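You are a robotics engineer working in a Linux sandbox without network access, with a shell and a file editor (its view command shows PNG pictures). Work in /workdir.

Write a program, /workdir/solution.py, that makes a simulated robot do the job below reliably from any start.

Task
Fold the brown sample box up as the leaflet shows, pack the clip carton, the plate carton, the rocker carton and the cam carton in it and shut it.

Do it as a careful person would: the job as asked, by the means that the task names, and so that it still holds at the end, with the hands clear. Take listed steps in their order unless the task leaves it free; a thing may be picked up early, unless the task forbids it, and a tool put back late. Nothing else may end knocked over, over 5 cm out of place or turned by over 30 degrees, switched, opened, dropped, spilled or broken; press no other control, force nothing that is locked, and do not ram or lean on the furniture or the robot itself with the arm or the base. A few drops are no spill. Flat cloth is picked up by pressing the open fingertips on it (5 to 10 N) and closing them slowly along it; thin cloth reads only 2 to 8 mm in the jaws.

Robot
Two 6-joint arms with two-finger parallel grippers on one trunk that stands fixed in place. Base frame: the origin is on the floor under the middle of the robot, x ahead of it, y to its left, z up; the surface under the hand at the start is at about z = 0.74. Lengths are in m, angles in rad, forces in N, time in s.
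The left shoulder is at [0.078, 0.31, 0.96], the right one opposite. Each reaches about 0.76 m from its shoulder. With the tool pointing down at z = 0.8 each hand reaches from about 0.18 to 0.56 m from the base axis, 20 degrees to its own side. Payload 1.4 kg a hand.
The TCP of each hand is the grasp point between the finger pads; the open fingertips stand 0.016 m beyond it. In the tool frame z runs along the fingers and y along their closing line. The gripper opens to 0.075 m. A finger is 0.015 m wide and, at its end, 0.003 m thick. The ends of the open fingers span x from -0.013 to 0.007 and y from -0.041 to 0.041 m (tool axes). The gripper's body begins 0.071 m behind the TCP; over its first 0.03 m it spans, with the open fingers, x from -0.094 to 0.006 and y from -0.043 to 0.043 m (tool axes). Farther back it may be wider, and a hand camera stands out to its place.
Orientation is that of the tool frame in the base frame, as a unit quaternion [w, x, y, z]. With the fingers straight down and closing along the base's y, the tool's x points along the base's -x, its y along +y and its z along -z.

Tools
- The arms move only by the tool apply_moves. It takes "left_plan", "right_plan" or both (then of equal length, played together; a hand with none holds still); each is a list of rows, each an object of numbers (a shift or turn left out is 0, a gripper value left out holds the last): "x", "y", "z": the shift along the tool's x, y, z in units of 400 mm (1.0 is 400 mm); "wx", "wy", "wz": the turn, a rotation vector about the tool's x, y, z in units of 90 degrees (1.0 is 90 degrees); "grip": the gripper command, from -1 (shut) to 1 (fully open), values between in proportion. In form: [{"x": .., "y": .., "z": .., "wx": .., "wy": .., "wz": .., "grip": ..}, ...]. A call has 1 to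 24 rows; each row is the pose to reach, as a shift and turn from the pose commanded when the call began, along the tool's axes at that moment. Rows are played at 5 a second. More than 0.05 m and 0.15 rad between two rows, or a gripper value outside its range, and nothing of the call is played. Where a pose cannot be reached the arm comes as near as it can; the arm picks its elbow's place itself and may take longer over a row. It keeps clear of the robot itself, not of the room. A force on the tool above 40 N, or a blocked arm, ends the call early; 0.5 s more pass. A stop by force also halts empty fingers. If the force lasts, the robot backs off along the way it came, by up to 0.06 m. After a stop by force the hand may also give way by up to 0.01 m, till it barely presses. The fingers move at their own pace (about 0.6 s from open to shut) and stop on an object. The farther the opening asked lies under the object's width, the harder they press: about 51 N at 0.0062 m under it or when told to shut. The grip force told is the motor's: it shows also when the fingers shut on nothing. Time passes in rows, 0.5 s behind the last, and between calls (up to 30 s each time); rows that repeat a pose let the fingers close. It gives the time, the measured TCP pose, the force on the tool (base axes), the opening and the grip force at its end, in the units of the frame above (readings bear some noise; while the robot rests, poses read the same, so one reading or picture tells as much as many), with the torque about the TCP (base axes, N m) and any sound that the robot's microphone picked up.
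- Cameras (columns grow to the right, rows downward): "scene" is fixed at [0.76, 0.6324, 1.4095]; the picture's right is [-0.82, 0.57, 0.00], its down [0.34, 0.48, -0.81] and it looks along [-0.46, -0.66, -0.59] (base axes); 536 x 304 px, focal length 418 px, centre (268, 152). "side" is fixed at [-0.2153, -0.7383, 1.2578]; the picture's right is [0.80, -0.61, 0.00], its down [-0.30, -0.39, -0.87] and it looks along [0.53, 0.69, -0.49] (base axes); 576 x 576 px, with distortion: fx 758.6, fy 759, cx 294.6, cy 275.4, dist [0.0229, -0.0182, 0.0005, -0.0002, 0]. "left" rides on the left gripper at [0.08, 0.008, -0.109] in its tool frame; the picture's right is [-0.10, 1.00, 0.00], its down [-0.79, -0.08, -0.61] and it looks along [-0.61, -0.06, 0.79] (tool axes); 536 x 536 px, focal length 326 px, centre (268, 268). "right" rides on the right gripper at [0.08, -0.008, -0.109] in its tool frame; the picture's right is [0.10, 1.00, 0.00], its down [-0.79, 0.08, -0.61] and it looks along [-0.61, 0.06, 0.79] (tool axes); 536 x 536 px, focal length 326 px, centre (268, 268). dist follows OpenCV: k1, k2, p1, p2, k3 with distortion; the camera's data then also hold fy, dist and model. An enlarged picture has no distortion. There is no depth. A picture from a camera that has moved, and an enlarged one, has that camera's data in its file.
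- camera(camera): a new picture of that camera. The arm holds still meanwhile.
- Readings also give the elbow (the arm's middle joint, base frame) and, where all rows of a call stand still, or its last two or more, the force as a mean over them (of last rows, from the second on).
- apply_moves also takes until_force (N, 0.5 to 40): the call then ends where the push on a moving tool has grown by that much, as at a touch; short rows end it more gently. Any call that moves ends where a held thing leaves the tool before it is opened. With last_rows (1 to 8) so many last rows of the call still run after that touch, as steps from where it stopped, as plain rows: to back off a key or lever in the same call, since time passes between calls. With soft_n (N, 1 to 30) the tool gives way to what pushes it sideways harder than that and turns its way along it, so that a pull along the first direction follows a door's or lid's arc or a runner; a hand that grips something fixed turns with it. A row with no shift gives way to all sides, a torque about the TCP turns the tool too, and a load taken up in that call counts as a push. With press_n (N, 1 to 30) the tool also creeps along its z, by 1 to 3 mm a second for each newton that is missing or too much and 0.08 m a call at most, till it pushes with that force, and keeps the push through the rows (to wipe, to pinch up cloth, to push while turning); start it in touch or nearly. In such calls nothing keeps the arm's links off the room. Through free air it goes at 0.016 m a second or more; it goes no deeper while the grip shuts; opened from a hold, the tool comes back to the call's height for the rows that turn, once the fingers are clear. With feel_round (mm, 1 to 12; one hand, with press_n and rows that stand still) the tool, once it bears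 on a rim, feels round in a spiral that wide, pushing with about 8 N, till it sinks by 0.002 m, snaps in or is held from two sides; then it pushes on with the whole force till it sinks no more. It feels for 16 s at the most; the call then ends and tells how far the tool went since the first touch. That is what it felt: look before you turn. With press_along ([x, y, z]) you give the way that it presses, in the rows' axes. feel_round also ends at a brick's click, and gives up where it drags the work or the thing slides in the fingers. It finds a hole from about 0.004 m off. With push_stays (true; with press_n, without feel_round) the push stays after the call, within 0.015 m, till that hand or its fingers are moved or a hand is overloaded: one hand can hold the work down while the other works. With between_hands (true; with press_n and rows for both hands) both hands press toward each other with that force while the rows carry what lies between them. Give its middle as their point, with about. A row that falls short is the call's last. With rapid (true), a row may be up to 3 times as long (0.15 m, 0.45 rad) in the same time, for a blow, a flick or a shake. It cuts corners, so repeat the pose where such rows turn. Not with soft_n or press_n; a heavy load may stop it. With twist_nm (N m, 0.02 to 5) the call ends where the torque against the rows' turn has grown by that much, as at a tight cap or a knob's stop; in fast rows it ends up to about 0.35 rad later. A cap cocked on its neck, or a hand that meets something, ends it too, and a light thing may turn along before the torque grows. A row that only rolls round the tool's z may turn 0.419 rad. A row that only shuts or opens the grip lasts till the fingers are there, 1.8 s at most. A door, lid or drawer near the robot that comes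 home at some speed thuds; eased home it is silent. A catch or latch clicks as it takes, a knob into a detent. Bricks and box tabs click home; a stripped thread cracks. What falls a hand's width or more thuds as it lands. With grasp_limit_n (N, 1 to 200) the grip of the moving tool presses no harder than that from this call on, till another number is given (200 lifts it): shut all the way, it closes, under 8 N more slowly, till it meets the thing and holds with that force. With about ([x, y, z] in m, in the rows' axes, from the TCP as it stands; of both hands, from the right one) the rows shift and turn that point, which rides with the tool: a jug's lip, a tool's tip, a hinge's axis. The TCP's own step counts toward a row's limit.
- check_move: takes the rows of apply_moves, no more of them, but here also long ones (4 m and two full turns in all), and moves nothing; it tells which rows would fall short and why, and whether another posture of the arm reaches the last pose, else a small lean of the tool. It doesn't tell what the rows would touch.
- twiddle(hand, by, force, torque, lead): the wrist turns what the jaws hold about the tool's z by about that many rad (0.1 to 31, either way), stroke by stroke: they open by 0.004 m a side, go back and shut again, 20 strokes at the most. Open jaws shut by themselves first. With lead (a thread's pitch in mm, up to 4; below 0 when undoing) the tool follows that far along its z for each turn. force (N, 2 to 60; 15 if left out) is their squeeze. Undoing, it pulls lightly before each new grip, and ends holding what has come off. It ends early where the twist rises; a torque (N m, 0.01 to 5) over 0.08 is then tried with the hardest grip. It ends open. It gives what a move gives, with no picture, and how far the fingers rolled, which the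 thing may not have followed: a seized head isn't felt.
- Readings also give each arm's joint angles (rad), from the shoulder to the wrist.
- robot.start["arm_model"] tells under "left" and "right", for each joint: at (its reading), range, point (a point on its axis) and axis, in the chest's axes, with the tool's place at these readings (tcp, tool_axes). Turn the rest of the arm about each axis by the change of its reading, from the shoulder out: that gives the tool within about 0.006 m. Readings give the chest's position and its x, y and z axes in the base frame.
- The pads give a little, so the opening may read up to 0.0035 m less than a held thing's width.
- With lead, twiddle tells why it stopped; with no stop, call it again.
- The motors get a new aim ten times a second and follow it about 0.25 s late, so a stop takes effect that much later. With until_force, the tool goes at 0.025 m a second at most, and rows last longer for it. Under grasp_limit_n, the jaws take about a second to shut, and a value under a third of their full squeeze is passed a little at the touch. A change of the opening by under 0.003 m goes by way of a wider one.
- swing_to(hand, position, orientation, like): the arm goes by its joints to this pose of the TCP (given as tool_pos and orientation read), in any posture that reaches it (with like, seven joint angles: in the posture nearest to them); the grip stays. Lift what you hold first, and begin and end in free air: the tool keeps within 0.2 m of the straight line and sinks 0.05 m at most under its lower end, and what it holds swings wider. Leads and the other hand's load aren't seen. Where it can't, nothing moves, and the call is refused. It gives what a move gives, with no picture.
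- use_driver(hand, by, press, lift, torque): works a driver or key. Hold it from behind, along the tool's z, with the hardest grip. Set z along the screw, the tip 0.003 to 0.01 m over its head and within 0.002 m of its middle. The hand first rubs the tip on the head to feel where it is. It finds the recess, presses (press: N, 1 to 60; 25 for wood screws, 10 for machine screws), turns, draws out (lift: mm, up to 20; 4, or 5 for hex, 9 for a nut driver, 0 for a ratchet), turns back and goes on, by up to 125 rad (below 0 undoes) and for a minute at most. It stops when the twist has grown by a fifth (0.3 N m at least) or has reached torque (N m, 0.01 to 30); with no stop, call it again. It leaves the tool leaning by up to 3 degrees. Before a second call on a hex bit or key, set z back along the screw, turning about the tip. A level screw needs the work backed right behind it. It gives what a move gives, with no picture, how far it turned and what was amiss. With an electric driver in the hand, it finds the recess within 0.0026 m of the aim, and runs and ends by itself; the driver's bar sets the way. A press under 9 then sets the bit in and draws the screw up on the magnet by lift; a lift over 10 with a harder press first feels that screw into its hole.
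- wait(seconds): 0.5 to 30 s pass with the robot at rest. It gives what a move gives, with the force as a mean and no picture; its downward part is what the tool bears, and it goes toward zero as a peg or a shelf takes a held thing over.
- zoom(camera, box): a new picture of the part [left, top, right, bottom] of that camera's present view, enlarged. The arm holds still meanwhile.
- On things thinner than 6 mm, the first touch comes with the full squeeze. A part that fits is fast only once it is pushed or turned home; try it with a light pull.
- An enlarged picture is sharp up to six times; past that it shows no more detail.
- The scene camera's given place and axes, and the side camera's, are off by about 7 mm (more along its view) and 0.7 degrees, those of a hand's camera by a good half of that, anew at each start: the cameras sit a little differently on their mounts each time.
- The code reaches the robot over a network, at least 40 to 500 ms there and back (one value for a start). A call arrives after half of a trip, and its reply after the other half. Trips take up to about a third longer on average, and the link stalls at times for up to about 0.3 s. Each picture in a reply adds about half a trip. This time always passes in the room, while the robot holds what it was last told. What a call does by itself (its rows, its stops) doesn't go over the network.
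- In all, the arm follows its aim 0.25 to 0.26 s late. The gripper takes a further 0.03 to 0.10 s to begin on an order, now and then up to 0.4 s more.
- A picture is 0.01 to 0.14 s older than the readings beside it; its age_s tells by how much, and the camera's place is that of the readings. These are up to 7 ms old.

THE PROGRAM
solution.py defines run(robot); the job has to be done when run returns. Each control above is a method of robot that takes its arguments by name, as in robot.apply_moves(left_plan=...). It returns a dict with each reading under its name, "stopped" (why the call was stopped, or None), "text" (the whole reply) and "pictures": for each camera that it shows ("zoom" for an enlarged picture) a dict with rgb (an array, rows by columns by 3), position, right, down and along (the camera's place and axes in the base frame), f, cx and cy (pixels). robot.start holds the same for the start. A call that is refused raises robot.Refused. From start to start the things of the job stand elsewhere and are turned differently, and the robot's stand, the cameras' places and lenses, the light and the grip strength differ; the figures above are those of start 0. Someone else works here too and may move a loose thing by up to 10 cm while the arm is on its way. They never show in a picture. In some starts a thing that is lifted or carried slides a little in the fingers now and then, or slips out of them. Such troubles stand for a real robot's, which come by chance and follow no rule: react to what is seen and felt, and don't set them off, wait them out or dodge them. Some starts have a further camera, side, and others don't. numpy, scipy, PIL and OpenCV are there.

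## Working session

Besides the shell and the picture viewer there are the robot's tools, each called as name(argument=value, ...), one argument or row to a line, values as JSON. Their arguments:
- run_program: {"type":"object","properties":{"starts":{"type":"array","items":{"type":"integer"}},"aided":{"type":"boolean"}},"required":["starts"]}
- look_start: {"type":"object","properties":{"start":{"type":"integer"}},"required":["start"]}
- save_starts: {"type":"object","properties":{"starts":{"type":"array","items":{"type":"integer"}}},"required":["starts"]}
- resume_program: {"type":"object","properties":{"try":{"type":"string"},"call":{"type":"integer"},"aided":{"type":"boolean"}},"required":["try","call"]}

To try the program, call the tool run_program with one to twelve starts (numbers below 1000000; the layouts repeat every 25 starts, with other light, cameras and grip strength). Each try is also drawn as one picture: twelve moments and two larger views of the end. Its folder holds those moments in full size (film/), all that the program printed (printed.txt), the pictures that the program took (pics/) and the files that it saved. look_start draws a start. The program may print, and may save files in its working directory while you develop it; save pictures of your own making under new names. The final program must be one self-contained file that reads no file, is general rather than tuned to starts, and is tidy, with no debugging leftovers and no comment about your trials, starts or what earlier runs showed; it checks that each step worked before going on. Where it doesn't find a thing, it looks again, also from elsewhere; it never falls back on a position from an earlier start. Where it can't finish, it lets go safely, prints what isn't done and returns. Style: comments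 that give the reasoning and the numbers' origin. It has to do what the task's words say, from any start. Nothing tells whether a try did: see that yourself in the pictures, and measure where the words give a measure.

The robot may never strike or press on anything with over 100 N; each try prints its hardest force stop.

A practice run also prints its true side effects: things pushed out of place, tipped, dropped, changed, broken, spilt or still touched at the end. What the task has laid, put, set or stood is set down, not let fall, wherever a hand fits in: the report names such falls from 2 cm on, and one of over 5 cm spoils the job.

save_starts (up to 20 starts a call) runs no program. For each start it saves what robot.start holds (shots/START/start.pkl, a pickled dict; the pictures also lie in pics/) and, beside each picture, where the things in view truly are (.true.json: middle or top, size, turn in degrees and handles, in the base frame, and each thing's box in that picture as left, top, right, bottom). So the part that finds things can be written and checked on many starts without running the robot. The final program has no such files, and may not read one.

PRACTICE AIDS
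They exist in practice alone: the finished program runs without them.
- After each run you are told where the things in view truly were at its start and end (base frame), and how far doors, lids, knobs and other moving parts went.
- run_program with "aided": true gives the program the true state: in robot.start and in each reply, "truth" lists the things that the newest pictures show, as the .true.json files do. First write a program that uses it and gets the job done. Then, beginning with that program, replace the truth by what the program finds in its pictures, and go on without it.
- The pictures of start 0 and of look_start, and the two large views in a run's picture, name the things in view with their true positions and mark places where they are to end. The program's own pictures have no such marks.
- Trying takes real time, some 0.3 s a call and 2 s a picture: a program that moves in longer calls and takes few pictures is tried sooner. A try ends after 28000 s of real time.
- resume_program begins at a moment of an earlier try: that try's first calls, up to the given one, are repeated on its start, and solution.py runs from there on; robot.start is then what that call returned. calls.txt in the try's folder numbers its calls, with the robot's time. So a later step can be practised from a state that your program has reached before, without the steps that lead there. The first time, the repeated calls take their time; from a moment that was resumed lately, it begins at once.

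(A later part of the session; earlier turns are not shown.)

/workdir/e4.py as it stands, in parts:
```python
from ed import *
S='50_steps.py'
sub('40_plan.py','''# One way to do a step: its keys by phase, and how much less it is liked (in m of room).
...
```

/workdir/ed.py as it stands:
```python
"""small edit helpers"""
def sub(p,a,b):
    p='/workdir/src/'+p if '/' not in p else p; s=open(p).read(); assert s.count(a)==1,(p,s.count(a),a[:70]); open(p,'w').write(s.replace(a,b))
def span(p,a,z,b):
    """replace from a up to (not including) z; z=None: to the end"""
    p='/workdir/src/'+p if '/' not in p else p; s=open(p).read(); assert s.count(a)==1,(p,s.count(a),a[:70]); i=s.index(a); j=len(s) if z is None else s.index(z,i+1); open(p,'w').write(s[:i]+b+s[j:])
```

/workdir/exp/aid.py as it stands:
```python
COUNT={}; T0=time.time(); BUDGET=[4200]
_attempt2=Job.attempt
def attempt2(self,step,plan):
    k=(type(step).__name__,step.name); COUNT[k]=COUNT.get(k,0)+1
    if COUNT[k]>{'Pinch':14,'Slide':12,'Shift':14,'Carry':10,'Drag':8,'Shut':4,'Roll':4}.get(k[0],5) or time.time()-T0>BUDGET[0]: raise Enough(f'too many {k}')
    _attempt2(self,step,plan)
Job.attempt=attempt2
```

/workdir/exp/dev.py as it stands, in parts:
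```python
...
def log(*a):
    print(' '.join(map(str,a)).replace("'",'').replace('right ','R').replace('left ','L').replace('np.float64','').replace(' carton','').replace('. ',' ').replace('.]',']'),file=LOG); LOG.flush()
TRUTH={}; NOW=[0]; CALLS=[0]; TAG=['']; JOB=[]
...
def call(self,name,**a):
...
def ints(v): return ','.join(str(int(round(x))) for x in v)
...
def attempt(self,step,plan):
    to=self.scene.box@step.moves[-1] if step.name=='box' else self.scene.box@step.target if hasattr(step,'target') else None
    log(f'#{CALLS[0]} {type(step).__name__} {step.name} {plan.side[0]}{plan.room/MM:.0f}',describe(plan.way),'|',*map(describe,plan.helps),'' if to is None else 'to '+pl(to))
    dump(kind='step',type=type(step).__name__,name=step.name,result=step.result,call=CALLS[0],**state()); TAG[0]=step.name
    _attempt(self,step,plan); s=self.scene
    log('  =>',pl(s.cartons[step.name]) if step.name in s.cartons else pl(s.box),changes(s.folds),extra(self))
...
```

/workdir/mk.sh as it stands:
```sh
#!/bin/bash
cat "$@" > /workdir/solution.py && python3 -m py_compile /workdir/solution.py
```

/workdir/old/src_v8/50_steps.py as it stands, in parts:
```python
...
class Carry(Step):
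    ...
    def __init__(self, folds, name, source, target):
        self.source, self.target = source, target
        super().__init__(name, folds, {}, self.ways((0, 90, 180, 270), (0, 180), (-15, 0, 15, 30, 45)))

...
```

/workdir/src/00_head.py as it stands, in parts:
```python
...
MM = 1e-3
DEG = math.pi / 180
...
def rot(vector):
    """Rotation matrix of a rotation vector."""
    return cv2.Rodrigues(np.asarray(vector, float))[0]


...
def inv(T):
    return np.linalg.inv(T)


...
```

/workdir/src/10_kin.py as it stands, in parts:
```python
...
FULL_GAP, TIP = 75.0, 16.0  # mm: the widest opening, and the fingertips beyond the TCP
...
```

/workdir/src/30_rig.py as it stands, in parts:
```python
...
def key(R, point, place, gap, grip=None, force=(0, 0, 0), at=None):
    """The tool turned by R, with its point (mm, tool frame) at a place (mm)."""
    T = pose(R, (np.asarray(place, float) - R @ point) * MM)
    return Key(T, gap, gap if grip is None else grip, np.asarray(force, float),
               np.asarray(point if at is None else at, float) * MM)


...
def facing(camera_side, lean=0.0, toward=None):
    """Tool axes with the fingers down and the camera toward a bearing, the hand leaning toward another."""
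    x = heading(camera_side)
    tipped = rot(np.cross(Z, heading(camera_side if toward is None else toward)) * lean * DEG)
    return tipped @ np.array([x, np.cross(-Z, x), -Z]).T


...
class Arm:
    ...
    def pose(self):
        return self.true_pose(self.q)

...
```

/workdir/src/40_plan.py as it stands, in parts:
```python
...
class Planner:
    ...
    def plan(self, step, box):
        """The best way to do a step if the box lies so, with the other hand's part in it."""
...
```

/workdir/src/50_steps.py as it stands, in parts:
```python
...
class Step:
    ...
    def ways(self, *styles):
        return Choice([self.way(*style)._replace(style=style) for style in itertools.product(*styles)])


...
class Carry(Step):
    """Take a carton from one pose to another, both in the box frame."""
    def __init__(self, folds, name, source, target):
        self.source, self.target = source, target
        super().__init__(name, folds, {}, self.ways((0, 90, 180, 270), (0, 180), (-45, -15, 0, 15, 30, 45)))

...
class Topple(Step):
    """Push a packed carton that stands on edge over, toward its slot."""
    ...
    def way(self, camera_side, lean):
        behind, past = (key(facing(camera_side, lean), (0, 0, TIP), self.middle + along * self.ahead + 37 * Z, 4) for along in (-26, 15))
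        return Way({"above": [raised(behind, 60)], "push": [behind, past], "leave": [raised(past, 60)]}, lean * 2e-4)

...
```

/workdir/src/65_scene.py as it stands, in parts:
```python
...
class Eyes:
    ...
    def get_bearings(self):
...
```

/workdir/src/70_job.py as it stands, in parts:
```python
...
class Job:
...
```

run_program(
  starts=[462,466,467,472,473,470],
  aided=true,
)

```text
start 462: the program ran to its end; ended at 393 s after 245 calls; force stops 0; side effects: sample box is still touched; sample box roll is still touched; sample box inner is still touched; picture: runs/098_start462/film.png
truly, at the start (base frame, m): brown sample box middle [0.263, 0.242, 0.741], turned 180.0 degrees; clip carton middle [0.426, 0.407, 0.75], turned 130.0 degrees; brown sample box inside top [0.263, 0.24, 0.743], turned 180.0 degrees; plate carton middle [0.455, 0.228, 0.75], turned 55.0 degrees; rocker carton middle [0.545, 0.504, 0.75], turned -163.0 degrees; cam carton middle [0.289, 0.506, 0.75], turned -24.0 degrees; brown sample box lid middle [0.262, 0.049, 0.741], turned to 0.0 degrees (shut 90.0, open 0.0); brown sample box inner wall middle [0.264, 0.393, 0.741], turned to 0.0 degrees (shut 90.0, open 0.0); brown sample box wall top middle [0.264, 0.367, 0.741], turned to -0.0 degrees (shut 90.0, open 0.0); brown sample box front wall middle [0.264, 0.341, 0.741], turned to -0.0 degrees (shut 90.0, open 0.0); brown sample box lid flap middle [0.261, -0.041, 0.741], turned to 0.0 degrees (shut 90.0, open 0.0); brown sample box left lid wing middle [0.351, 0.045, 0.741], turned to 0.0 degrees (shut 90.0, open 0.0); brown sample box right lid wing middle [0.173, 0.046, 0.741], turned to 0.0 degrees (shut 90.0, open 0.0); brown sample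 box left front ear middle [0.363, 0.343, 0.741], turned to -0.0 degrees (shut 90.0, open 0.0); brown sample box back wall middle [0.262, 0.143, 0.741], turned to -0.0 degrees (shut 90.0, open 0.0); brown sample box right front ear middle [0.165, 0.344, 0.741], turned to -0.0 degrees (shut 90.0, open 0.0)
truly, at the end (base frame, m): brown sample box middle [0.337, 0.069, 0.741], turned 153.0 degrees; clip carton middle [0.447, 0.489, 0.75], turned 180.0 degrees; brown sample box inside top [0.336, 0.067, 0.743], turned 153.0 degrees; plate carton middle [0.485, -0.139, 0.75], turned 2.0 degrees; rocker carton middle [0.545, 0.504, 0.75], turned -163.0 degrees; cam carton middle [0.289, 0.506, 0.75], turned -24.0 degrees; brown sample box wall top middle [0.354, 0.102, 0.77], turned to 25.8 degrees (shut 90.0, open 0.0); brown sample box front wall middle [0.364, 0.121, 0.756], turned to 141.7 degrees (shut 90.0, open 0.0); brown sample box inner wall middle [0.343, 0.08, 0.774], turned to 4.7 degrees (shut 90.0, open 0.0); brown sample box back wall middle [0.292, -0.02, 0.741], turned to 0.1 degrees (shut 90.0, open 0.0); brown sample box right front ear middle [0.295, 0.204, 0.742], turned to 0.3 degrees (shut 90.0, open 0.0); brown sample box left side middle [0.425, 0.024, 0.741], turned to 0.0 degrees (shut 90.0, open 0.0); brown sample box right side middle [0.249, 0.114, 0.741], turned to 0.0 degrees (shut 90.0, open 0.0); brown sample box left back ear middle [0.38, -0.064, 0.742], turned to 0.3 degrees (shut 90.0, open 0.0); brown sample box right back ear middle [0.204, 0.026, 0.742], turned to 0.3 degrees (shut 90.0, open 0.0); brown sample box left front ear middle [0.471, 0.114, 0.742], turned to 0.3 degrees (shut 90.0, open 0.0)
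truly, parts that move: brown sample box lid turns from 90 (shut) to 0 (open) degrees: 0 at the start, 0 to 0.1 on the way, -0 at the end; brown sample box inner wall turns from 90 (shut) to 0 (open) degrees: 0 at the start, 0 to 15.1 on the way, 4.7 at the end; brown sample box wall top turns from 90 (shut) to 0 (open) degrees: -0 at the start, -0 to 36.1 on the way, 25.8 at the end; brown sample box front wall turns from 90 (shut) to 0 (open) degrees: -0 at the start, -0.1 to 141.9 on the way, 141.7 at the end; brown sample box lid flap turns from 90 (shut) to 0 (open) degrees: 0 at the start, 0 to 0.3 on the way, 0.3 at the end; brown sample box left lid wing turns from 90 (shut) to 0 (open) degrees: 0 at the start, 0 to 0.7 on the way, 0.7 at the end; brown sample box right lid wing turns from 90 (shut) to 0 (open) degrees: 0 at the start, 0 to 0.9 on the way, 0.8 at the end; brown sample box left front ear turns from 90 (shut) to 0 (open) degrees: -0 at the start, -0 to 0.3 on the way, 0.3 at the end

start 466: the program ran to its end; ended at 214 s after 145 calls; force stops 0; side effects: sample box is still touched; sample box front is still touched; picture: runs/098_start466/film.png
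truly, at the start (base frame, m): brown sample box middle [0.306, -0.087, 0.741], turned 120.0 degrees; clip carton middle [0.566, 0.257, 0.75], turned 39.0 degrees; brown sample box inside top [0.305, -0.088, 0.743], turned 120.0 degrees; plate carton middle [0.496, 0.146, 0.75], turned 88.0 degrees; rocker carton middle [0.654, -0.031, 0.75], turned 163.0 degrees; cam carton middle [0.387, 0.129, 0.75], turned 162.0 degrees; brown sample box back wall middle [0.221, -0.137, 0.741], turned to -0.0 degrees (shut 90.0, open 0.0); brown sample box right side middle [0.256, -0.001, 0.741], turned to 0.0 degrees (shut 90.0, open 0.0); brown sample box right back ear middle [0.171, -0.051, 0.741], turned to 0.0 degrees (shut 90.0, open 0.0); brown sample box right front ear middle [0.345, 0.05, 0.741], turned to -0.0 degrees (shut 90.0, open 0.0); brown sample box left side middle [0.356, -0.173, 0.741], turned to 0.0 degrees (shut 90.0, open 0.0); brown sample box front wall middle [0.392, -0.037, 0.741], turned to -0.0 degrees (shut 90.0, open 0.0); brown sample box left back ear middle [0.271, -0.222, 0.741], turned to 0.0 degrees (shut 90.0, open 0.0); brown sample box lid middle [0.139, -0.184, 0.741], turned to 0.0 degrees (shut 90.0, open 0.0); brown sample box wall top middle [0.415, -0.024, 0.741], turned to -0.0 degrees (shut 90.0, open 0.0); brown sample box right lid wing middle [0.092, -0.109, 0.741], turned to 0.0 degrees (shut 90.0, open 0.0)
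truly, at the end (base frame, m): brown sample box middle [0.298, -0.093, 0.741], turned 120.0 degrees; clip carton middle [0.566, 0.257, 0.75], turned 39.0 degrees; brown sample box inside top [0.296, -0.094, 0.743], turned 120.0 degrees; plate carton middle [0.496, 0.146, 0.75], turned 88.0 degrees; rocker carton middle [0.654, -0.031, 0.75], turned 163.0 degrees; cam carton middle [0.387, 0.129, 0.75], turned 162.0 degrees; brown sample box inner wall middle [0.311, -0.085, 0.782], turned to 5.7 degrees (shut 90.0, open 0.0); brown sample box front wall middle [0.349, -0.063, 0.756], turned to 138.9 degrees (shut 90.0, open 0.0); brown sample box right front ear middle [0.336, 0.043, 0.742], turned to 0.3 degrees (shut 90.0, open 0.0); brown sample box wall top middle [0.332, -0.073, 0.773], turned to 15.7 degrees (shut 90.0, open 0.0); brown sample box back wall middle [0.212, -0.143, 0.741], turned to 0.1 degrees (shut 90.0, open 0.0); brown sample box right side middle [0.248, -0.007, 0.742], turned to 0.1 degrees (shut 90.0, open 0.0); brown sample box left side middle [0.348, -0.179, 0.741], turned to 0.1 degrees (shut 90.0, open 0.0); brown sample box left back ear middle [0.262, -0.228, 0.742], turned to 0.1 degrees (shut 90.0, open 0.0); brown sample box right back ear middle [0.163, -0.057, 0.742], turned to 0.1 degrees (shut 90.0, open 0.0); brown sample box left front ear middle [0.436, -0.128, 0.742], turned to 0.3 degrees (shut 90.0, open 0.0)
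truly, parts that move: brown sample box back wall turns from 90 (shut) to 0 (open) degrees: -0 at the start, -0.1 to 0.1 on the way, 0.1 at the end; brown sample box right side turns from 90 (shut) to 0 (open) degrees: 0 at the start, 0 to 0.1 on the way, 0.1 at the end; brown sample box right back ear turns from 90 (shut) to 0 (open) degrees: 0 at the start, 0 to 0.1 on the way, 0.1 at the end; brown sample box right front ear turns from 90 (shut) to 0 (open) degrees: -0 at the start, -0 to 0.3 on the way, 0.3 at the end; brown sample box left side turns from 90 (shut) to 0 (open) degrees: 0 at the start, 0 to 0.1 on the way, 0.1 at the end; brown sample box front wall turns from 90 (shut) to 0 (open) degrees: -0 at the start, -0.1 to 138.9 on the way, 138.9 at the end; brown sample box left back ear turns from 90 (shut) to 0 (open) degrees: 0 at the start, 0 to 0.1 on the way, 0.1 at the end; brown sample box lid turns from 90 (shut) to 0 (open) degrees: 0 at the start, -0.1 to 0 on the way, -0.1 at the end

start 467: the program ran to its end; ended at 462 s after 324 calls; force stops 0; side effects: sample box is still touched; sample box front is still touched; picture: runs/098_start467/film.png
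truly, at the start (base frame, m): brown sample box middle [0.362, -0.13, 0.741], turned 109.0 degrees; clip carton middle [0.672, -0.092, 0.75], turned 47.0 degrees; brown sample box inside top [0.36, -0.131, 0.743], turned 109.0 degrees; plate carton middle [0.589, -0.076, 0.75], turned 131.0 degrees; rocker carton middle [0.701, 0.075, 0.75], turned -40.0 degrees; cam carton middle [0.6, 0.084, 0.75], turned 87.0 degrees; brown sample box back wall middle [0.268, -0.162, 0.741], turned to -0.0 degrees (shut 90.0, open 0.0); brown sample box left back ear middle [0.3, -0.255, 0.741], turned to 0.0 degrees (shut 90.0, open 0.0); brown sample box right back ear middle [0.237, -0.068, 0.741], turned to 0.0 degrees (shut 90.0, open 0.0); brown sample box left side middle [0.394, -0.224, 0.741], turned to -0.0 degrees (shut 90.0, open 0.0); brown sample box lid middle [0.179, -0.192, 0.741], turned to -0.0 degrees (shut 90.0, open 0.0); brown sample box right side middle [0.33, -0.036, 0.741], turned to -0.0 degrees (shut 90.0, open 0.0); brown sample box left lid wing middle [0.205, -0.277, 0.741], turned to 0.0 degrees (shut 90.0, open 0.0); brown sample box right lid wing middle [0.148, -0.108, 0.741], turned to 0.0 degrees (shut 90.0, open 0.0); brown sample box front wall middle [0.456, -0.098, 0.741], turned to -0.0 degrees (shut 90.0, open 0.0); brown sample box left front ear middle [0.49, -0.191, 0.741], turned to -0.0 degrees (shut 90.0, open 0.0)
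truly, at the end (base frame, m): brown sample box middle [0.386, -0.104, 0.741], turned 132.0 degrees; clip carton middle [0.672, -0.092, 0.75], turned 47.0 degrees; brown sample box inside top [0.385, -0.105, 0.743], turned 132.0 degrees; plate carton middle [0.527, 0.142, 0.75], turned 180.0 degrees; rocker carton middle [0.701, 0.075, 0.75], turned -40.0 degrees; cam carton middle [0.6, 0.084, 0.75], turned 87.0 degrees; brown sample box inner wall middle [0.399, -0.093, 0.784], turned to 2.4 degrees (shut 90.0, open 0.0); brown sample box right front ear middle [0.396, 0.037, 0.742], turned to 0.2 degrees (shut 90.0, open 0.0); brown sample box front wall middle [0.431, -0.064, 0.757], turned to 136.9 degrees (shut 90.0, open 0.0); brown sample box wall top middle [0.416, -0.077, 0.774], turned to 17.4 degrees (shut 90.0, open 0.0); brown sample box back wall middle [0.312, -0.17, 0.741], turned to 0.1 degrees (shut 90.0, open 0.0); brown sample box right side middle [0.32, -0.03, 0.742], turned to 0.4 degrees (shut 90.0, open 0.0); brown sample box left side middle [0.452, -0.178, 0.742], turned to 0.3 degrees (shut 90.0, open 0.0); brown sample box left back ear middle [0.378, -0.244, 0.742], turned to 0.3 degrees (shut 90.0, open 0.0); brown sample box right back ear middle [0.247, -0.096, 0.742], turned to 0.0 degrees (shut 90.0, open 0.0); brown sample box left front ear middle [0.528, -0.11, 0.742], turned to 0.2 degrees (shut 90.0, open 0.0)
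truly, parts that move: brown sample box back wall turns from 90 (shut) to 0 (open) degrees: -0 at the start, -0.1 to 0.1 on the way, 0.1 at the end; brown sample box left back ear turns from 90 (shut) to 0 (open) degrees: 0 at the start, 0 to 0.3 on the way, 0.3 at the end; brown sample box right back ear turns from 90 (shut) to 0 (open) degrees: 0 at the start, 0 to 0 on the way, 0 at the end; brown sample box left side turns from 90 (shut) to 0 (open) degrees: -0 at the start, -0 to 0.3 on the way, 0.3 at the end; brown sample box lid turns from 90 (shut) to 0 (open) degrees: -0 at the start, -0.1 to 0.1 on the way, -0.1 at the end; brown sample box right side turns from 90 (shut) to 0 (open) degrees: -0 at the start, -0 to 0.4 on the way, 0.4 at the end; brown sample box left lid wing turns from 90 (shut) to 0 (open) degrees: 0 at the start, 0 to 0.4 on the way, 0.4 at the end; brown sample box right lid wing turns from 90 (shut) to 0 (open) degrees: 0 at the start, 0 to 0.7 on the way, 0.7 at the end
Setback: there is no room to work on the front wall

start 472: the program ran to its end; ended at 396 s after 234 calls; force stops 0; side effects: sample box is still touched; sample box front is still touched; picture: runs/098_start472/film.png
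truly, at the start (base frame, m): brown sample box middle [0.259, -0.196, 0.741], turned 143.0 degrees; clip carton middle [0.58, 0.009, 0.75], turned 39.0 degrees; brown sample box inside top [0.258, -0.197, 0.743], turned 143.0 degrees; plate carton middle [0.534, 0.145, 0.75], turned 163.0 degrees; rocker carton middle [0.461, 0.028, 0.75], turned -7.0 degrees; cam carton middle [0.389, 0.122, 0.75], turned 11.0 degrees; leaflet middle [0.476, -0.288, 0.873], turned -131.0 degrees; brown sample box left front ear middle [0.399, -0.173, 0.741], turned to -0.0 degrees (shut 90.0, open 0.0); brown sample box left side middle [0.339, -0.255, 0.741], turned to 0.0 degrees (shut 90.0, open 0.0); brown sample box front wall middle [0.318, -0.116, 0.741], turned to -0.0 degrees (shut 90.0, open 0.0); brown sample box wall top middle [0.334, -0.095, 0.741], turned to -0.0 degrees (shut 90.0, open 0.0); brown sample box inner wall middle [0.349, -0.075, 0.741], turned to 0.0 degrees (shut 90.0, open 0.0); brown sample box left back ear middle [0.28, -0.334, 0.741], turned to 0.0 degrees (shut 90.0, open 0.0); brown sample box right front ear middle [0.24, -0.055, 0.741], turned to -0.0 degrees (shut 90.0, open 0.0); brown sample box back wall middle [0.2, -0.275, 0.741], turned to -0.0 degrees (shut 90.0, open 0.0); brown sample box right side middle [0.18, -0.137, 0.741], turned to 0.0 degrees (shut 90.0, open 0.0)
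truly, at the end (base frame, m): brown sample box middle [0.327, -0.107, 0.741], turned 139.0 degrees; clip carton middle [0.58, 0.009, 0.75], turned 39.0 degrees; brown sample box inside top [0.326, -0.108, 0.743], turned 139.0 degrees; plate carton middle [0.534, 0.145, 0.75], turned 163.0 degrees; rocker carton middle [0.49, 0.236, 0.75], turned 0.0 degrees; cam carton middle [0.389, 0.122, 0.75], turned 11.0 degrees; brown sample box inner wall middle [0.338, -0.095, 0.783], turned to 2.8 degrees (shut 90.0, open 0.0); brown sample box right front ear middle [0.321, 0.035, 0.742], turned to 0.4 degrees (shut 90.0, open 0.0); brown sample box front wall middle [0.367, -0.063, 0.757], turned to 138.6 degrees (shut 90.0, open 0.0); brown sample box back wall middle [0.262, -0.182, 0.741], turned to 0.1 degrees (shut 90.0, open 0.0); brown sample box wall top middle [0.354, -0.077, 0.773], turned to 16.1 degrees (shut 90.0, open 0.0); brown sample box right side middle [0.253, -0.042, 0.741], turned to 0.1 degrees (shut 90.0, open 0.0); brown sample box left side middle [0.402, -0.173, 0.741], turned to 0.0 degrees (shut 90.0, open 0.0); brown sample box right back ear middle [0.188, -0.116, 0.742], turned to 0.3 degrees (shut 90.0, open 0.0); brown sample box left back ear middle [0.336, -0.247, 0.742], turned to 0.2 degrees (shut 90.0, open 0.0); brown sample box lid middle [0.199, -0.252, 0.742], turned to -0.1 degrees (shut 90.0, open 0.0)
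truly, parts that move: brown sample box left front ear turns from 90 (shut) to 0 (open) degrees: -0 at the start, -0 to 0.4 on the way, 0.3 at the end; brown sample box left side turns from 90 (shut) to 0 (open) degrees: 0 at the start, 0 to 0.2 on the way, 0 at the end; brown sample box front wall turns from 90 (shut) to 0 (open) degrees: -0 at the start, -0.3 to 139 on the way, 138.6 at the end; brown sample box wall top turns from 90 (shut) to 0 (open) degrees: -0 at the start, -0.1 to 29.1 on the way, 16.1 at the end; brown sample box inner wall turns from 90 (shut) to 0 (open) degrees: 0 at the start, 0 to 11.7 on the way, 2.8 at the end; brown sample box left back ear turns from 90 (shut) to 0 (open) degrees: 0 at the start, 0 to 0.2 on the way, 0.2 at the end; brown sample box right front ear turns from 90 (shut) to 0 (open) degrees: -0 at the start, -0 to 0.4 on the way, 0.4 at the end; brown sample box back wall turns from 90 (shut) to 0 (open) degrees: -0 at the start, -0.1 to 0.1 on the way, 0.1 at the end

start 473: the program ran to its end; ended at 197 s after 139 calls; force stops 0; side effects: sample box is still touched; sample box front is still touched; picture: runs/098_start473/film.png
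truly, at the start (base frame, m): brown sample box middle [0.364, -0.167, 0.741], turned 155.0 degrees; clip carton middle [0.591, 0.182, 0.75], turned -170.0 degrees; brown sample box inside top [0.363, -0.169, 0.743], turned 155.0 degrees; plate carton middle [0.33, 0.15, 0.75], turned -35.0 degrees; rocker carton middle [0.427, 0.077, 0.75], turned 82.0 degrees; cam carton middle [0.351, 0.243, 0.75], turned -81.0 degrees; brown sample box right side middle [0.274, -0.125, 0.741], turned to 0.0 degrees (shut 90.0, open 0.0); brown sample box right front ear middle [0.318, -0.033, 0.741], turned to -0.0 degrees (shut 90.0, open 0.0); brown sample box front wall middle [0.406, -0.078, 0.741], turned to -0.0 degrees (shut 90.0, open 0.0); brown sample box right back ear middle [0.233, -0.214, 0.741], turned to 0.0 degrees (shut 90.0, open 0.0); brown sample box wall top middle [0.417, -0.054, 0.741], turned to -0.0 degrees (shut 90.0, open 0.0); brown sample box inner wall middle [0.428, -0.031, 0.741], turned to 0.0 degrees (shut 90.0, open 0.0); brown sample box back wall middle [0.322, -0.257, 0.741], turned to -0.0 degrees (shut 90.0, open 0.0); brown sample box left side middle [0.454, -0.21, 0.741], turned to -0.0 degrees (shut 90.0, open 0.0); brown sample box left front ear middle [0.497, -0.118, 0.741], turned to -0.0 degrees (shut 90.0, open 0.0); brown sample box right lid wing middle [0.2, -0.307, 0.741], turned to 0.0 degrees (shut 90.0, open 0.0)
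truly, at the end (base frame, m): brown sample box middle [0.348, -0.194, 0.741], turned 155.0 degrees; clip carton middle [0.591, 0.182, 0.75], turned -170.0 degrees; brown sample box inside top [0.348, -0.196, 0.743], turned 155.0 degrees; plate carton middle [0.33, 0.15, 0.75], turned -35.0 degrees; rocker carton middle [0.427, 0.077, 0.75], turned 82.0 degrees; cam carton middle [0.351, 0.243, 0.75], turned -81.0 degrees; brown sample box front wall middle [0.373, -0.14, 0.757], turned to 138.1 degrees (shut 90.0, open 0.0); brown sample box inner wall middle [0.355, -0.179, 0.783], turned to 4.3 degrees (shut 90.0, open 0.0); brown sample box wall top middle [0.365, -0.158, 0.773], turned to 16.1 degrees (shut 90.0, open 0.0); brown sample box right front ear middle [0.301, -0.061, 0.742], turned to 0.3 degrees (shut 90.0, open 0.0); brown sample box back wall middle [0.307, -0.285, 0.741], turned to 0.1 degrees (shut 90.0, open 0.0); brown sample box left side middle [0.439, -0.235, 0.742], turned to 0.1 degrees (shut 90.0, open 0.0); brown sample box right side middle [0.258, -0.153, 0.742], turned to 0.1 degrees (shut 90.0, open 0.0); brown sample box left back ear middle [0.397, -0.325, 0.742], turned to 0.1 degrees (shut 90.0, open 0.0); brown sample box right back ear middle [0.218, -0.243, 0.742], turned to 0.1 degrees (shut 90.0, open 0.0); brown sample box left front ear middle [0.481, -0.143, 0.742], turned to 0.7 degrees (shut 90.0, open 0.0)
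truly, parts that move: brown sample box right side turns from 90 (shut) to 0 (open) degrees: 0 at the start, 0 to 0.1 on the way, 0.1 at the end; brown sample box right front ear turns from 90 (shut) to 0 (open) degrees: -0 at the start, -0 to 0.3 on the way, 0.3 at the end; brown sample box front wall turns from 90 (shut) to 0 (open) degrees: -0 at the start, -0.2 to 138.3 on the way, 138.1 at the end; brown sample box right back ear turns from 90 (shut) to 0 (open) degrees: 0 at the start, 0 to 0.1 on the way, 0.1 at the end; brown sample box wall top turns from 90 (shut) to 0 (open) degrees: -0 at the start, -0 to 31.3 on the way, 16.1 at the end; brown sample box inner wall turns from 90 (shut) to 0 (open) degrees: 0 at the start, 0 to 11.8 on the way, 4.3 at the end; brown sample box back wall turns from 90 (shut) to 0 (open) degrees: -0 at the start, -0.1 to 0.1 on the way, 0.1 at the end; brown sample box left side turns from 90 (shut) to 0 (open) degrees: -0 at the start, -0 to 0.1 on the way, 0.1 at the end

start 470: the program ran to its end; ended at 212 s after 138 calls; force stops 0; side effects: sample box is still touched; sample box inner is still touched; picture: runs/098_start470/film.png
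truly, at the start (base frame, m): brown sample box middle [0.289, -0.036, 0.741], turned 135.0 degrees; clip carton middle [0.666, 0.061, 0.75], turned -11.0 degrees; brown sample box inside top [0.288, -0.037, 0.743], turned 135.0 degrees; plate carton middle [0.533, 0.108, 0.75], turned -151.0 degrees; rocker carton middle [0.631, 0.185, 0.75], turned 161.0 degrees; cam carton middle [0.449, 0.168, 0.75], turned 164.0 degrees; brown sample box left side middle [0.359, -0.106, 0.741], turned to 0.0 degrees (shut 90.0, open 0.0); brown sample box left back ear middle [0.289, -0.175, 0.741], turned to 0.0 degrees (shut 90.0, open 0.0); brown sample box back wall middle [0.219, -0.106, 0.741], turned to -0.0 degrees (shut 90.0, open 0.0); brown sample box left front ear middle [0.431, -0.034, 0.741], turned to -0.0 degrees (shut 90.0, open 0.0); brown sample box front wall middle [0.36, 0.035, 0.741], turned to -0.0 degrees (shut 90.0, open 0.0); brown sample box right front ear middle [0.292, 0.106, 0.741], turned to -0.0 degrees (shut 90.0, open 0.0); brown sample box inner wall middle [0.396, 0.071, 0.741], turned to 0.0 degrees (shut 90.0, open 0.0); brown sample box wall top middle [0.378, 0.053, 0.741], turned to -0.0 degrees (shut 90.0, open 0.0); brown sample box right side middle [0.219, 0.035, 0.741], turned to -0.0 degrees (shut 90.0, open 0.0); brown sample box left lid wing middle [0.213, -0.237, 0.741], turned to 0.0 degrees (shut 90.0, open 0.0)
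truly, at the end (base frame, m): brown sample box middle [0.284, -0.041, 0.741], turned 135.0 degrees; clip carton middle [0.666, 0.061, 0.75], turned -11.0 degrees; brown sample box inside top [0.283, -0.042, 0.743], turned 135.0 degrees; plate carton middle [0.533, 0.108, 0.75], turned -151.0 degrees; rocker carton middle [0.631, 0.185, 0.75], turned 161.0 degrees; cam carton middle [0.449, 0.168, 0.75], turned 164.0 degrees; brown sample box wall top middle [0.312, -0.013, 0.773], turned to 8.2 degrees (shut 90.0, open 0.0); brown sample box inner wall middle [0.294, -0.03, 0.779], turned to 21.1 degrees (shut 90.0, open 0.0); brown sample box front wall middle [0.326, 0.001, 0.756], turned to 139.6 degrees (shut 90.0, open 0.0); brown sample box back wall middle [0.214, -0.111, 0.741], turned to 0.1 degrees (shut 90.0, open 0.0); brown sample box left side middle [0.354, -0.111, 0.741], turned to 0.0 degrees (shut 90.0, open 0.0); brown sample box right front ear middle [0.286, 0.101, 0.742], turned to 0.2 degrees (shut 90.0, open 0.0); brown sample box right side middle [0.214, 0.029, 0.741], turned to 0.1 degrees (shut 90.0, open 0.0); brown sample box left back ear middle [0.284, -0.181, 0.742], turned to 0.1 degrees (shut 90.0, open 0.0); brown sample box right back ear middle [0.144, -0.041, 0.742], turned to 0.1 degrees (shut 90.0, open 0.0); brown sample box left front ear middle [0.426, -0.039, 0.742], turned to 0.4 degrees (shut 90.0, open 0.0)
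truly, parts that move: brown sample box left side turns from 90 (shut) to 0 (open) degrees: 0 at the start, 0 to 0 on the way, 0 at the end; brown sample box left back ear turns from 90 (shut) to 0 (open) degrees: 0 at the start, 0 to 0.1 on the way, 0.1 at the end; brown sample box back wall turns from 90 (shut) to 0 (open) degrees: -0 at the start, -0.1 to 0.1 on the way, 0.1 at the end; brown sample box left front ear turns from 90 (shut) to 0 (open) degrees: -0 at the start, -0 to 0.4 on the way, 0.4 at the end; brown sample box front wall turns from 90 (shut) to 0 (open) degrees: -0 at the start, -0.1 to 139.7 on the way, 139.6 at the end; brown sample box right front ear turns from 90 (shut) to 0 (open) degrees: -0 at the start, -0 to 0.2 on the way, 0.2 at the end; brown sample box inner wall turns from 90 (shut) to 0 (open) degrees: 0 at the start, -0.1 to 48 on the way, 21.1 at the end; brown sample box wall top turns from 90 (shut) to 0 (open) degrees: -0 at the start, -0 to 17.8 on the way, 8.2 at the end
```

```bash
cd /workdir; for d in runs/098_*; do echo "== $d"; grep -E "^X|^#|^\s+(ra|ov|tu|cl) w|SETBACK|lower:" $d/log.txt | cut -c1-130 | sed -E 's/ +/ /g'; done | grep -v "Pinch\|Slide"
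```

```text
== runs/098_start462
#96 Carry clip l47 cam 131 lean 0>-180 x161 | to 450,490,0
 lower: err 2,0,4 gap 42/42 sq 23 F 0,1,2 
#112 Carry plate r9 cam -126 lean 45>-126 x189 | to 480,-140,0
 lower: err 8,4,13 gap 41/42 sq 20 F -3,-1,4 
#230 Roll front wall l16 cam -160 lean 51>127 x-21 | cam -139 lean 43>-60 x8 cam -129 lean 27>-55 x66 
 ra w80 t27 i9 along 29 off 4 tips 72,80 131,37 F 3,0 sq0 H18 
 ov w115 t24 i7 along 14 off 2 tips 42,56 84,28 F 1,2 sq1 H17 
 tu w132 t20 i5 along -4 off 1 tips 44,38 88,14 F -1,4 sq2 H17 
 cl w142 t26 i5 along -5 off -0 tips 39,30 77,21 F -1,8 sq1 H17 
== runs/098_start466
#129 Roll front wall l20 cam -160 lean 51>127 x-49 | cam -179 lean 18>-30 x-2 cam -110 lean 21>-45 x66 
 ra w82 t27 i11 along 31 off 4 tips 68,81 128,37 F 5,0 sq0 H18 box 1,3,0
 ov w118 t23 i9 along 10 off 1 tips 42,52 84,23 F 1,3 sq0 H17 box 1,3,0
 tu w130 t17 i6 along -10 off 1 tips 51,36 95,13 F -1,4 sq0 H17 box 1,3,0
 cl w139 t16 i6 along -24 off -4 tips 57,22 94,16 F 3,4 sq0 H17 box 1,3,0
== runs/098_start467
#227 Carry plate l9 cam -162 lean 45>-162 x35 | to 525,145,0
 lower: err 3,1,7 gap 41/42 sq 20 F 0,-1,1 
#309 Roll front wall l20 cam -160 lean 51>127 x-49 | cam -137 lean 32>-60 x6 cam -110 lean 21>-45 x66 
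 ra w78 t32 i8 along 32 off 2 tips 69,81 128,38 F 3,0 sq0 H15 
 ov w114 t27 i6 along 11 off 1 tips 44,54 85,25 F 1,4 sq1 H17 
 tu w128 t18 i2 along -10 off -0 tips 51,35 95,13 F 1,4 sq0 H16 
 cl w137 t17 i2 along -26 off -7 tips 58,19 99,12 F 1,5 sq0 H16 
== runs/098_start470
#122 Roll front wall l12 cam -160 lean 51>127 x-21 | cam -176 lean 32>-30 x1 cam -90 lean 31>-17 x70 
 ra w77 t12 i35 along 33 off 0 tips 69,80 128,37 F 3,0 sq0 H17 
 ov w103 t13 i40 along 25 off -0 tips 40,61 81,32 F 0,3 sq1 H17 
 tu w122 t12 i37 along 10 off -2 tips 37,45 81,19 F -3,5 sq2 H17 
 cl w140 t8 i21 along 1 off -2 tips 35,33 71,23 F -2,10 sq2 H18 
== runs/098_start472
#89 Carry rocker l27 cam -152 lean 15>-152 x26 | to 495,235,0
 lower: err -1,0,4 gap 41/42 sq 22 F -1,0,3 
#219 Roll front wall l17 cam -160 lean 51>127 x-49 | cam -179 lean 18>-30 x-2 cam -129 lean 27>-55 x66 
 ra w81 t28 i8 along 30 off 3 tips 70,81 129,38 F 2,0 sq0 H14 box 3,3,0
 ov w113 t25 i6 along 11 off 2 tips 46,55 87,27 F 1,4 sq1 H14 box 3,3,0
 tu w133 t16 i3 along -11 off 0 tips 49,33 94,10 F 0,4 sq0 H13 box 3,3,0
 cl w139 t16 i3 along -23 off -4 tips 56,22 95,15 F 1,5 sq0 H15 box 3,3,0
== runs/098_start473
#122 Roll front wall l20 cam -169 lean 46>111 x-45 | cam -139 lean 43>-60 x8 cam -124 lean 43>-43 x70 
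 ra w80 t26 i8 along 28 off 3 tips 73,79 132,37 F 3,0 sq0 H16 
 ov w114 t24 i7 along 13 off 2 tips 44,57 85,29 F 0,3 sq0 H16 
 tu w134 t17 i4 along -11 off 1 tips 49,34 93,10 F 1,3 sq0 H16 
 cl w138 t16 i4 along -24 off -4 tips 58,22 95,15 F 3,5 sq0 H16 
```

```bash
cd /workdir && cat > e_tmp.py <<'EOF'
from ed import *
sub('50_steps.py','''        behind, past = (key(facing(camera_side, lean), (0, 0, TIP), self.middle + along * self.ahead + 37 * Z, 4) for along in (-26, 15))
''','''        """The shut fingers rise with the face that they push; else their friction would hold it down."""
        behind, past = (key(facing(camera_side, lean), (0, 0, TIP), self.middle + along * self.ahead + height * Z, 4)
                        for along, height in ((-26, 31), (15, 48)))
''')
sub('50_steps.py','(0, 180), (-45, -15, 0, 15, 30, 45)))','(0, 180), (-15, 0, 15, 30, 45)))')
EOF
python3 e_tmp.py; cat > exp/v.py <<'EOF'

def work(self):
    self.eyes.get_bearings(); s=self.scene
    def truth(n):
        self.mover.rig.call('camera',camera='scene'); t=TRUTH[n]; return ints(np.array(t['centre'])/MM),round(NOW[0]-t['t'])
    for axis,high in((Y,28),(X,22)):
        best=[]
        for n,c in s.cartons.items():
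            here=inv(s.box)@c
            for yaw in range(0,360,45):
                P=pose(rot(axis*85*DEG),(np.cross(Z,axis)*10+high*Z)*MM)
                st=Carry(s.folds,n,here,here@pose(rot(Z*yaw*DEG))@P); st.choice=st.ways((0,90,180,270),(0,),(-33,-37)); p=self.planner.plan(st,s.box); best.append((p.cost,n,st,p))
        _,n,st,p=min(best,key=lambda b:b[0]); log('X',p.room)
        if p.room>0:
            self.attempt(st,p); log('X stood',truth(n),s.cartons[n][:3,2].round(2))
            if s.cartons[n][2,2]<0.5:
                here=inv(s.box)@s.cartons[n]; st=Topple(s.folds,n,here,st.source); p=self.planner.plan(st,s.box)
                if p.room>0: self.attempt(st,p); log('X toppled',truth(n),s.cartons[n][:3,2].round(2),(s.box[:3,:3]@st.ahead).round(2))
Job.work=work
Job.finish=lambda self: None
EOF
./mk.sh src/*.py exp/dev.py exp/aid.py exp/v.py; grep -h "Carry.*lean 45" runs/0[789]*/log.txt | awk '{split($8,a,">"); d=($6-a[2]+540)%360-180; print (d<20&&d>-20)?"toward":"away"}' | sort | uniq -c
```

```text
      2 away
    126 toward
```

run_program(
  starts=[472,473],
  aided=true,
)

```text
start 472: the program ran to its end; ended at 194 s after 124 calls; force stops 0; side effects: none; picture: runs/099_start472/film.png
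truly, at the start (base frame, m): brown sample box middle [0.259, -0.196, 0.741], turned 143.0 degrees; clip carton middle [0.58, 0.009, 0.75], turned 39.0 degrees; brown sample box inside top [0.258, -0.197, 0.743], turned 143.0 degrees; plate carton middle [0.534, 0.145, 0.75], turned 163.0 degrees; rocker carton middle [0.461, 0.028, 0.75], turned -7.0 degrees; cam carton middle [0.389, 0.122, 0.75], turned 11.0 degrees; leaflet middle [0.476, -0.288, 0.873], turned -131.0 degrees; brown sample box left front ear middle [0.399, -0.173, 0.741], turned to -0.0 degrees (shut 90.0, open 0.0); brown sample box left side middle [0.339, -0.255, 0.741], turned to 0.0 degrees (shut 90.0, open 0.0); brown sample box front wall middle [0.318, -0.116, 0.741], turned to -0.0 degrees (shut 90.0, open 0.0); brown sample box wall top middle [0.334, -0.095, 0.741], turned to -0.0 degrees (shut 90.0, open 0.0); brown sample box inner wall middle [0.349, -0.075, 0.741], turned to 0.0 degrees (shut 90.0, open 0.0); brown sample box left back ear middle [0.28, -0.334, 0.741], turned to 0.0 degrees (shut 90.0, open 0.0); brown sample box right front ear middle [0.24, -0.055, 0.741], turned to -0.0 degrees (shut 90.0, open 0.0); brown sample box back wall middle [0.2, -0.275, 0.741], turned to -0.0 degrees (shut 90.0, open 0.0); brown sample box right side middle [0.18, -0.137, 0.741], turned to 0.0 degrees (shut 90.0, open 0.0)
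truly, at the end (base frame, m): brown sample box middle [0.259, -0.196, 0.741], turned 143.0 degrees; clip carton middle [0.58, 0.009, 0.75], turned 39.0 degrees; brown sample box inside top [0.258, -0.197, 0.743], turned 143.0 degrees; plate carton middle [0.527, 0.145, 0.75], turned 162.0 degrees; rocker carton middle [0.434, 0.03, 0.75], turned -95.0 degrees; cam carton middle [0.389, 0.122, 0.75], turned 11.0 degrees; leaflet middle [0.476, -0.288, 0.873], turned -131.0 degrees; brown sample box left side middle [0.339, -0.255, 0.741], turned to 0.0 degrees (shut 90.0, open 0.0); brown sample box left back ear middle [0.28, -0.334, 0.741], turned to 0.0 degrees (shut 90.0, open 0.0); brown sample box left front ear middle [0.399, -0.173, 0.741], turned to -0.0 degrees (shut 90.0, open 0.0); brown sample box back wall middle [0.2, -0.275, 0.741], turned to -0.0 degrees (shut 90.0, open 0.0); brown sample box inner wall middle [0.349, -0.075, 0.741], turned to 0.0 degrees (shut 90.0, open 0.0); brown sample box front wall middle [0.318, -0.116, 0.741], turned to -0.0 degrees (shut 90.0, open 0.0); brown sample box wall top middle [0.334, -0.095, 0.741], turned to -0.0 degrees (shut 90.0, open 0.0); brown sample box left lid wing middle [0.214, -0.406, 0.741], turned to 0.0 degrees (shut 90.0, open 0.0); brown sample box right side middle [0.18, -0.137, 0.741], turned to 0.0 degrees (shut 90.0, open 0.0)
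truly, parts that move: brown sample box left front ear turns from 90 (shut) to 0 (open) degrees: -0 at the start, -0 to -0 on the way, -0 at the end; brown sample box left side turns from 90 (shut) to 0 (open) degrees: 0 at the start, 0 to 0 on the way, 0 at the end; brown sample box front wall turns from 90 (shut) to 0 (open) degrees: -0 at the start, -0 to -0 on the way, -0 at the end; brown sample box wall top turns from 90 (shut) to 0 (open) degrees: -0 at the start, -0 to -0 on the way, -0 at the end; brown sample box inner wall turns from 90 (shut) to 0 (open) degrees: 0 at the start, 0 to 0 on the way, 0 at the end; brown sample box left back ear turns from 90 (shut) to 0 (open) degrees: 0 at the start, 0 to 0 on the way, 0 at the end; brown sample box right front ear turns from 90 (shut) to 0 (open) degrees: -0 at the start, -0 to -0 on the way, -0 at the end; brown sample box back wall turns from 90 (shut) to 0 (open) degrees: -0 at the start, -0 to -0 on the way, -0 at the end

start 473: the program ran to its end; ended at 181 s after 136 calls; force stops 0; side effects: none; picture: runs/099_start473/film.png
truly, at the start (base frame, m): brown sample box middle [0.364, -0.167, 0.741], turned 155.0 degrees; clip carton middle [0.591, 0.182, 0.75], turned -170.0 degrees; brown sample box inside top [0.363, -0.169, 0.743], turned 155.0 degrees; plate carton middle [0.33, 0.15, 0.75], turned -35.0 degrees; rocker carton middle [0.427, 0.077, 0.75], turned 82.0 degrees; cam carton middle [0.351, 0.243, 0.75], turned -81.0 degrees; brown sample box right side middle [0.274, -0.125, 0.741], turned to 0.0 degrees (shut 90.0, open 0.0); brown sample box right front ear middle [0.318, -0.033, 0.741], turned to -0.0 degrees (shut 90.0, open 0.0); brown sample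 box front wall middle [0.406, -0.078, 0.741], turned to -0.0 degrees (shut 90.0, open 0.0); brown sample box right back ear middle [0.233, -0.214, 0.741], turned to 0.0 degrees (shut 90.0, open 0.0); brown sample box wall top middle [0.417, -0.054, 0.741], turned to -0.0 degrees (shut 90.0, open 0.0); brown sample box inner wall middle [0.428, -0.031, 0.741], turned to 0.0 degrees (shut 90.0, open 0.0); brown sample box back wall middle [0.322, -0.257, 0.741], turned to -0.0 degrees (shut 90.0, open 0.0); brown sample box left side middle [0.454, -0.21, 0.741], turned to -0.0 degrees (shut 90.0, open 0.0); brown sample box left front ear middle [0.497, -0.118, 0.741], turned to -0.0 degrees (shut 90.0, open 0.0); brown sample box right lid wing middle [0.2, -0.307, 0.741], turned to 0.0 degrees (shut 90.0, open 0.0)
truly, at the end (base frame, m): brown sample box middle [0.364, -0.167, 0.741], turned 155.0 degrees; clip carton middle [0.597, 0.154, 0.75], turned 9.0 degrees; brown sample box inside top [0.363, -0.169, 0.743], turned 155.0 degrees; plate carton middle [0.338, 0.152, 0.75], turned -34.0 degrees; rocker carton middle [0.427, 0.077, 0.75], turned 82.0 degrees; cam carton middle [0.354, 0.247, 0.767], turned -126.0 degrees; brown sample box back wall middle [0.322, -0.257, 0.741], turned to -0.0 degrees (shut 90.0, open 0.0); brown sample box left back ear middle [0.412, -0.299, 0.741], turned to 0.0 degrees (shut 90.0, open 0.0); brown sample box left side middle [0.454, -0.21, 0.741], turned to -0.0 degrees (shut 90.0, open 0.0); brown sample box right back ear middle [0.233, -0.214, 0.741], turned to 0.0 degrees (shut 90.0, open 0.0); brown sample box right side middle [0.274, -0.125, 0.741], turned to 0.0 degrees (shut 90.0, open 0.0); brown sample box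 lid middle [0.282, -0.342, 0.741], turned to -0.0 degrees (shut 90.0, open 0.0); brown sample box left lid wing middle [0.361, -0.383, 0.741], turned to 0.0 degrees (shut 90.0, open 0.0); brown sample box front wall middle [0.406, -0.078, 0.741], turned to -0.0 degrees (shut 90.0, open 0.0); brown sample box left front ear middle [0.497, -0.118, 0.741], turned to -0.0 degrees (shut 90.0, open 0.0); brown sample box wall top middle [0.417, -0.054, 0.741], turned to -0.0 degrees (shut 90.0, open 0.0)
truly, parts that move: brown sample box right side turns from 90 (shut) to 0 (open) degrees: 0 at the start, 0 to 0 on the way, 0 at the end; brown sample box right front ear turns from 90 (shut) to 0 (open) degrees: -0 at the start, -0 to -0 on the way, -0 at the end; brown sample box front wall turns from 90 (shut) to 0 (open) degrees: -0 at the start, -0 to -0 on the way, -0 at the end; brown sample box right back ear turns from 90 (shut) to 0 (open) degrees: 0 at the start, 0 to 0 on the way, 0 at the end; brown sample box wall top turns from 90 (shut) to 0 (open) degrees: -0 at the start, -0 to -0 on the way, -0 at the end; brown sample box inner wall turns from 90 (shut) to 0 (open) degrees: 0 at the start, 0 to 0 on the way, 0 at the end; brown sample box back wall turns from 90 (shut) to 0 (open) degrees: -0 at the start, -0 to -0 on the way, -0 at the end; brown sample box left side turns from 90 (shut) to 0 (open) degrees: -0 at the start, -0 to -0 on the way, -0 at the end
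```

```bash
cd /workdir; for d in runs/099_*; do echo "== $d"; cat $d/log.txt | cut -c1-150 | sed -E 's/ +/ /g' | grep -v "above:\|down:\|grip:\|lift:\|near:"; done; grep -H "Carry.*lean 45" runs/0[789]*/log.txt | awk '{split($8,a,">"); d=($6-a[2]+540)%360-180; if(!(d<20&&d>-20)) print}' | cut -c1-150
```

```text
== runs/099_start472
box 259,-197,-36 {clip: 581,10,40, plate: 532,146,-17, rocker: 460,29,-7, cam: 388,122,13}
X -1.0
X 0.0016681197898302889
#92 Carry rocker l2 cam -61 lean 33>119 x25 | to 470,28,-98
 lower: err 3,-1,8 gap 52/54 sq 21 F -2,1,4 
 open: err 2,-1,3 gap 61/61 sq 0 F -1,0,1 
 leave: err -1,-1,-4 gap 61/61 sq 0 F 0,0,-2 
 => 460,33,84 {} 
X stood (468,26,761, 0) [ 0.99 -0.1 0 ]
#112 Topple rocker l37 cam 135 lean 15>135 x54 | to 462,26,-8
 push: err -1,2,-2 gap 5/4 sq 0 F 4,0,0 
 leave: err -2,0,-7 gap 5/4 sq 0 F 2,0,-1 
 => 434,31,86 {} 
X toppled (434,30,750, 0) [0 0 1] [-0.99 0.1 -0 ]
end 192s real 175s calls 124
== runs/099_start473
box 365,-166,-25 {clip: 596,182,9, plate: 332,151,145, rocker: 430,78,82, cam: 353,244,98}
X 0.007668119789830072
#84 Carry cam l8 cam 123 lean 33>-57 x-184 | to 359,251,-128
 lower: err 2,-1,3 gap 41/42 sq 22 F 0,0,3 
 open: err 1,-1,-1 gap 49/49 sq 0 F 1,-1,0 
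 leave: err -2,-1,-3 gap 49/49 sq 0 F 0,1,-3 
 => 349,237,53 {} 
X stood (354,247,767, 0) [0.6 0.8 0 ]
#102 Topple cam l43 cam 90 lean 0>-180 x-181 | to 352,245,99
 REPLAN
 => 343,234,51 {} 
X toppled (354,247,767, 0) [0 0 1] [-0.6 -0.8 -0 ]
X 0.003342884191004711
#107 Carry clip l3 cam -56 lean 37>124 x56 | to 598,172,-171
 REFUSED swing_to was refused: it found no way there; nothing moved L[-0.15 0.53 1.69 1.22 -0.58 0.62] [ 0.05 1.03 1.14 0.8 0.64 -1.79] [ 0.
 lower: err 1,3,7 gap 54/54 sq 23 F -1,0,2 
 open: err 0,1,3 gap 61/61 sq 0 F -2,0,0 
 leave: err -2,0,-5 gap 61/61 sq 0 F -2,-1,-1 
 => 595,196,10 {} 
X stood (592,187,761, 0) [ 0.17 -0.99 0 ]
#125 Topple clip l43 cam 180 lean 30>180 x35 | to 595,182,12
 push: err 0,1,3 gap 3/4 sq 0 F -3,0,0 
 leave: err -2,1,-6 gap 3/4 sq 0 F -2,-1,-2 
 => 600,150,7 {} 
X toppled (597,154,750, 0) [0 0 1] [ 0.17 -0.99 0 ]
end 180s real 173s calls 135
runs/076_start232/log.txt:#312 Carry plate l3 cam -103 lean 45>77 x-147 | to 405,280,0
runs/095_start470/log.txt:#1193 Carry clip r3 cam 176 lean 45>-4 x1 | to 462,81,-68
```

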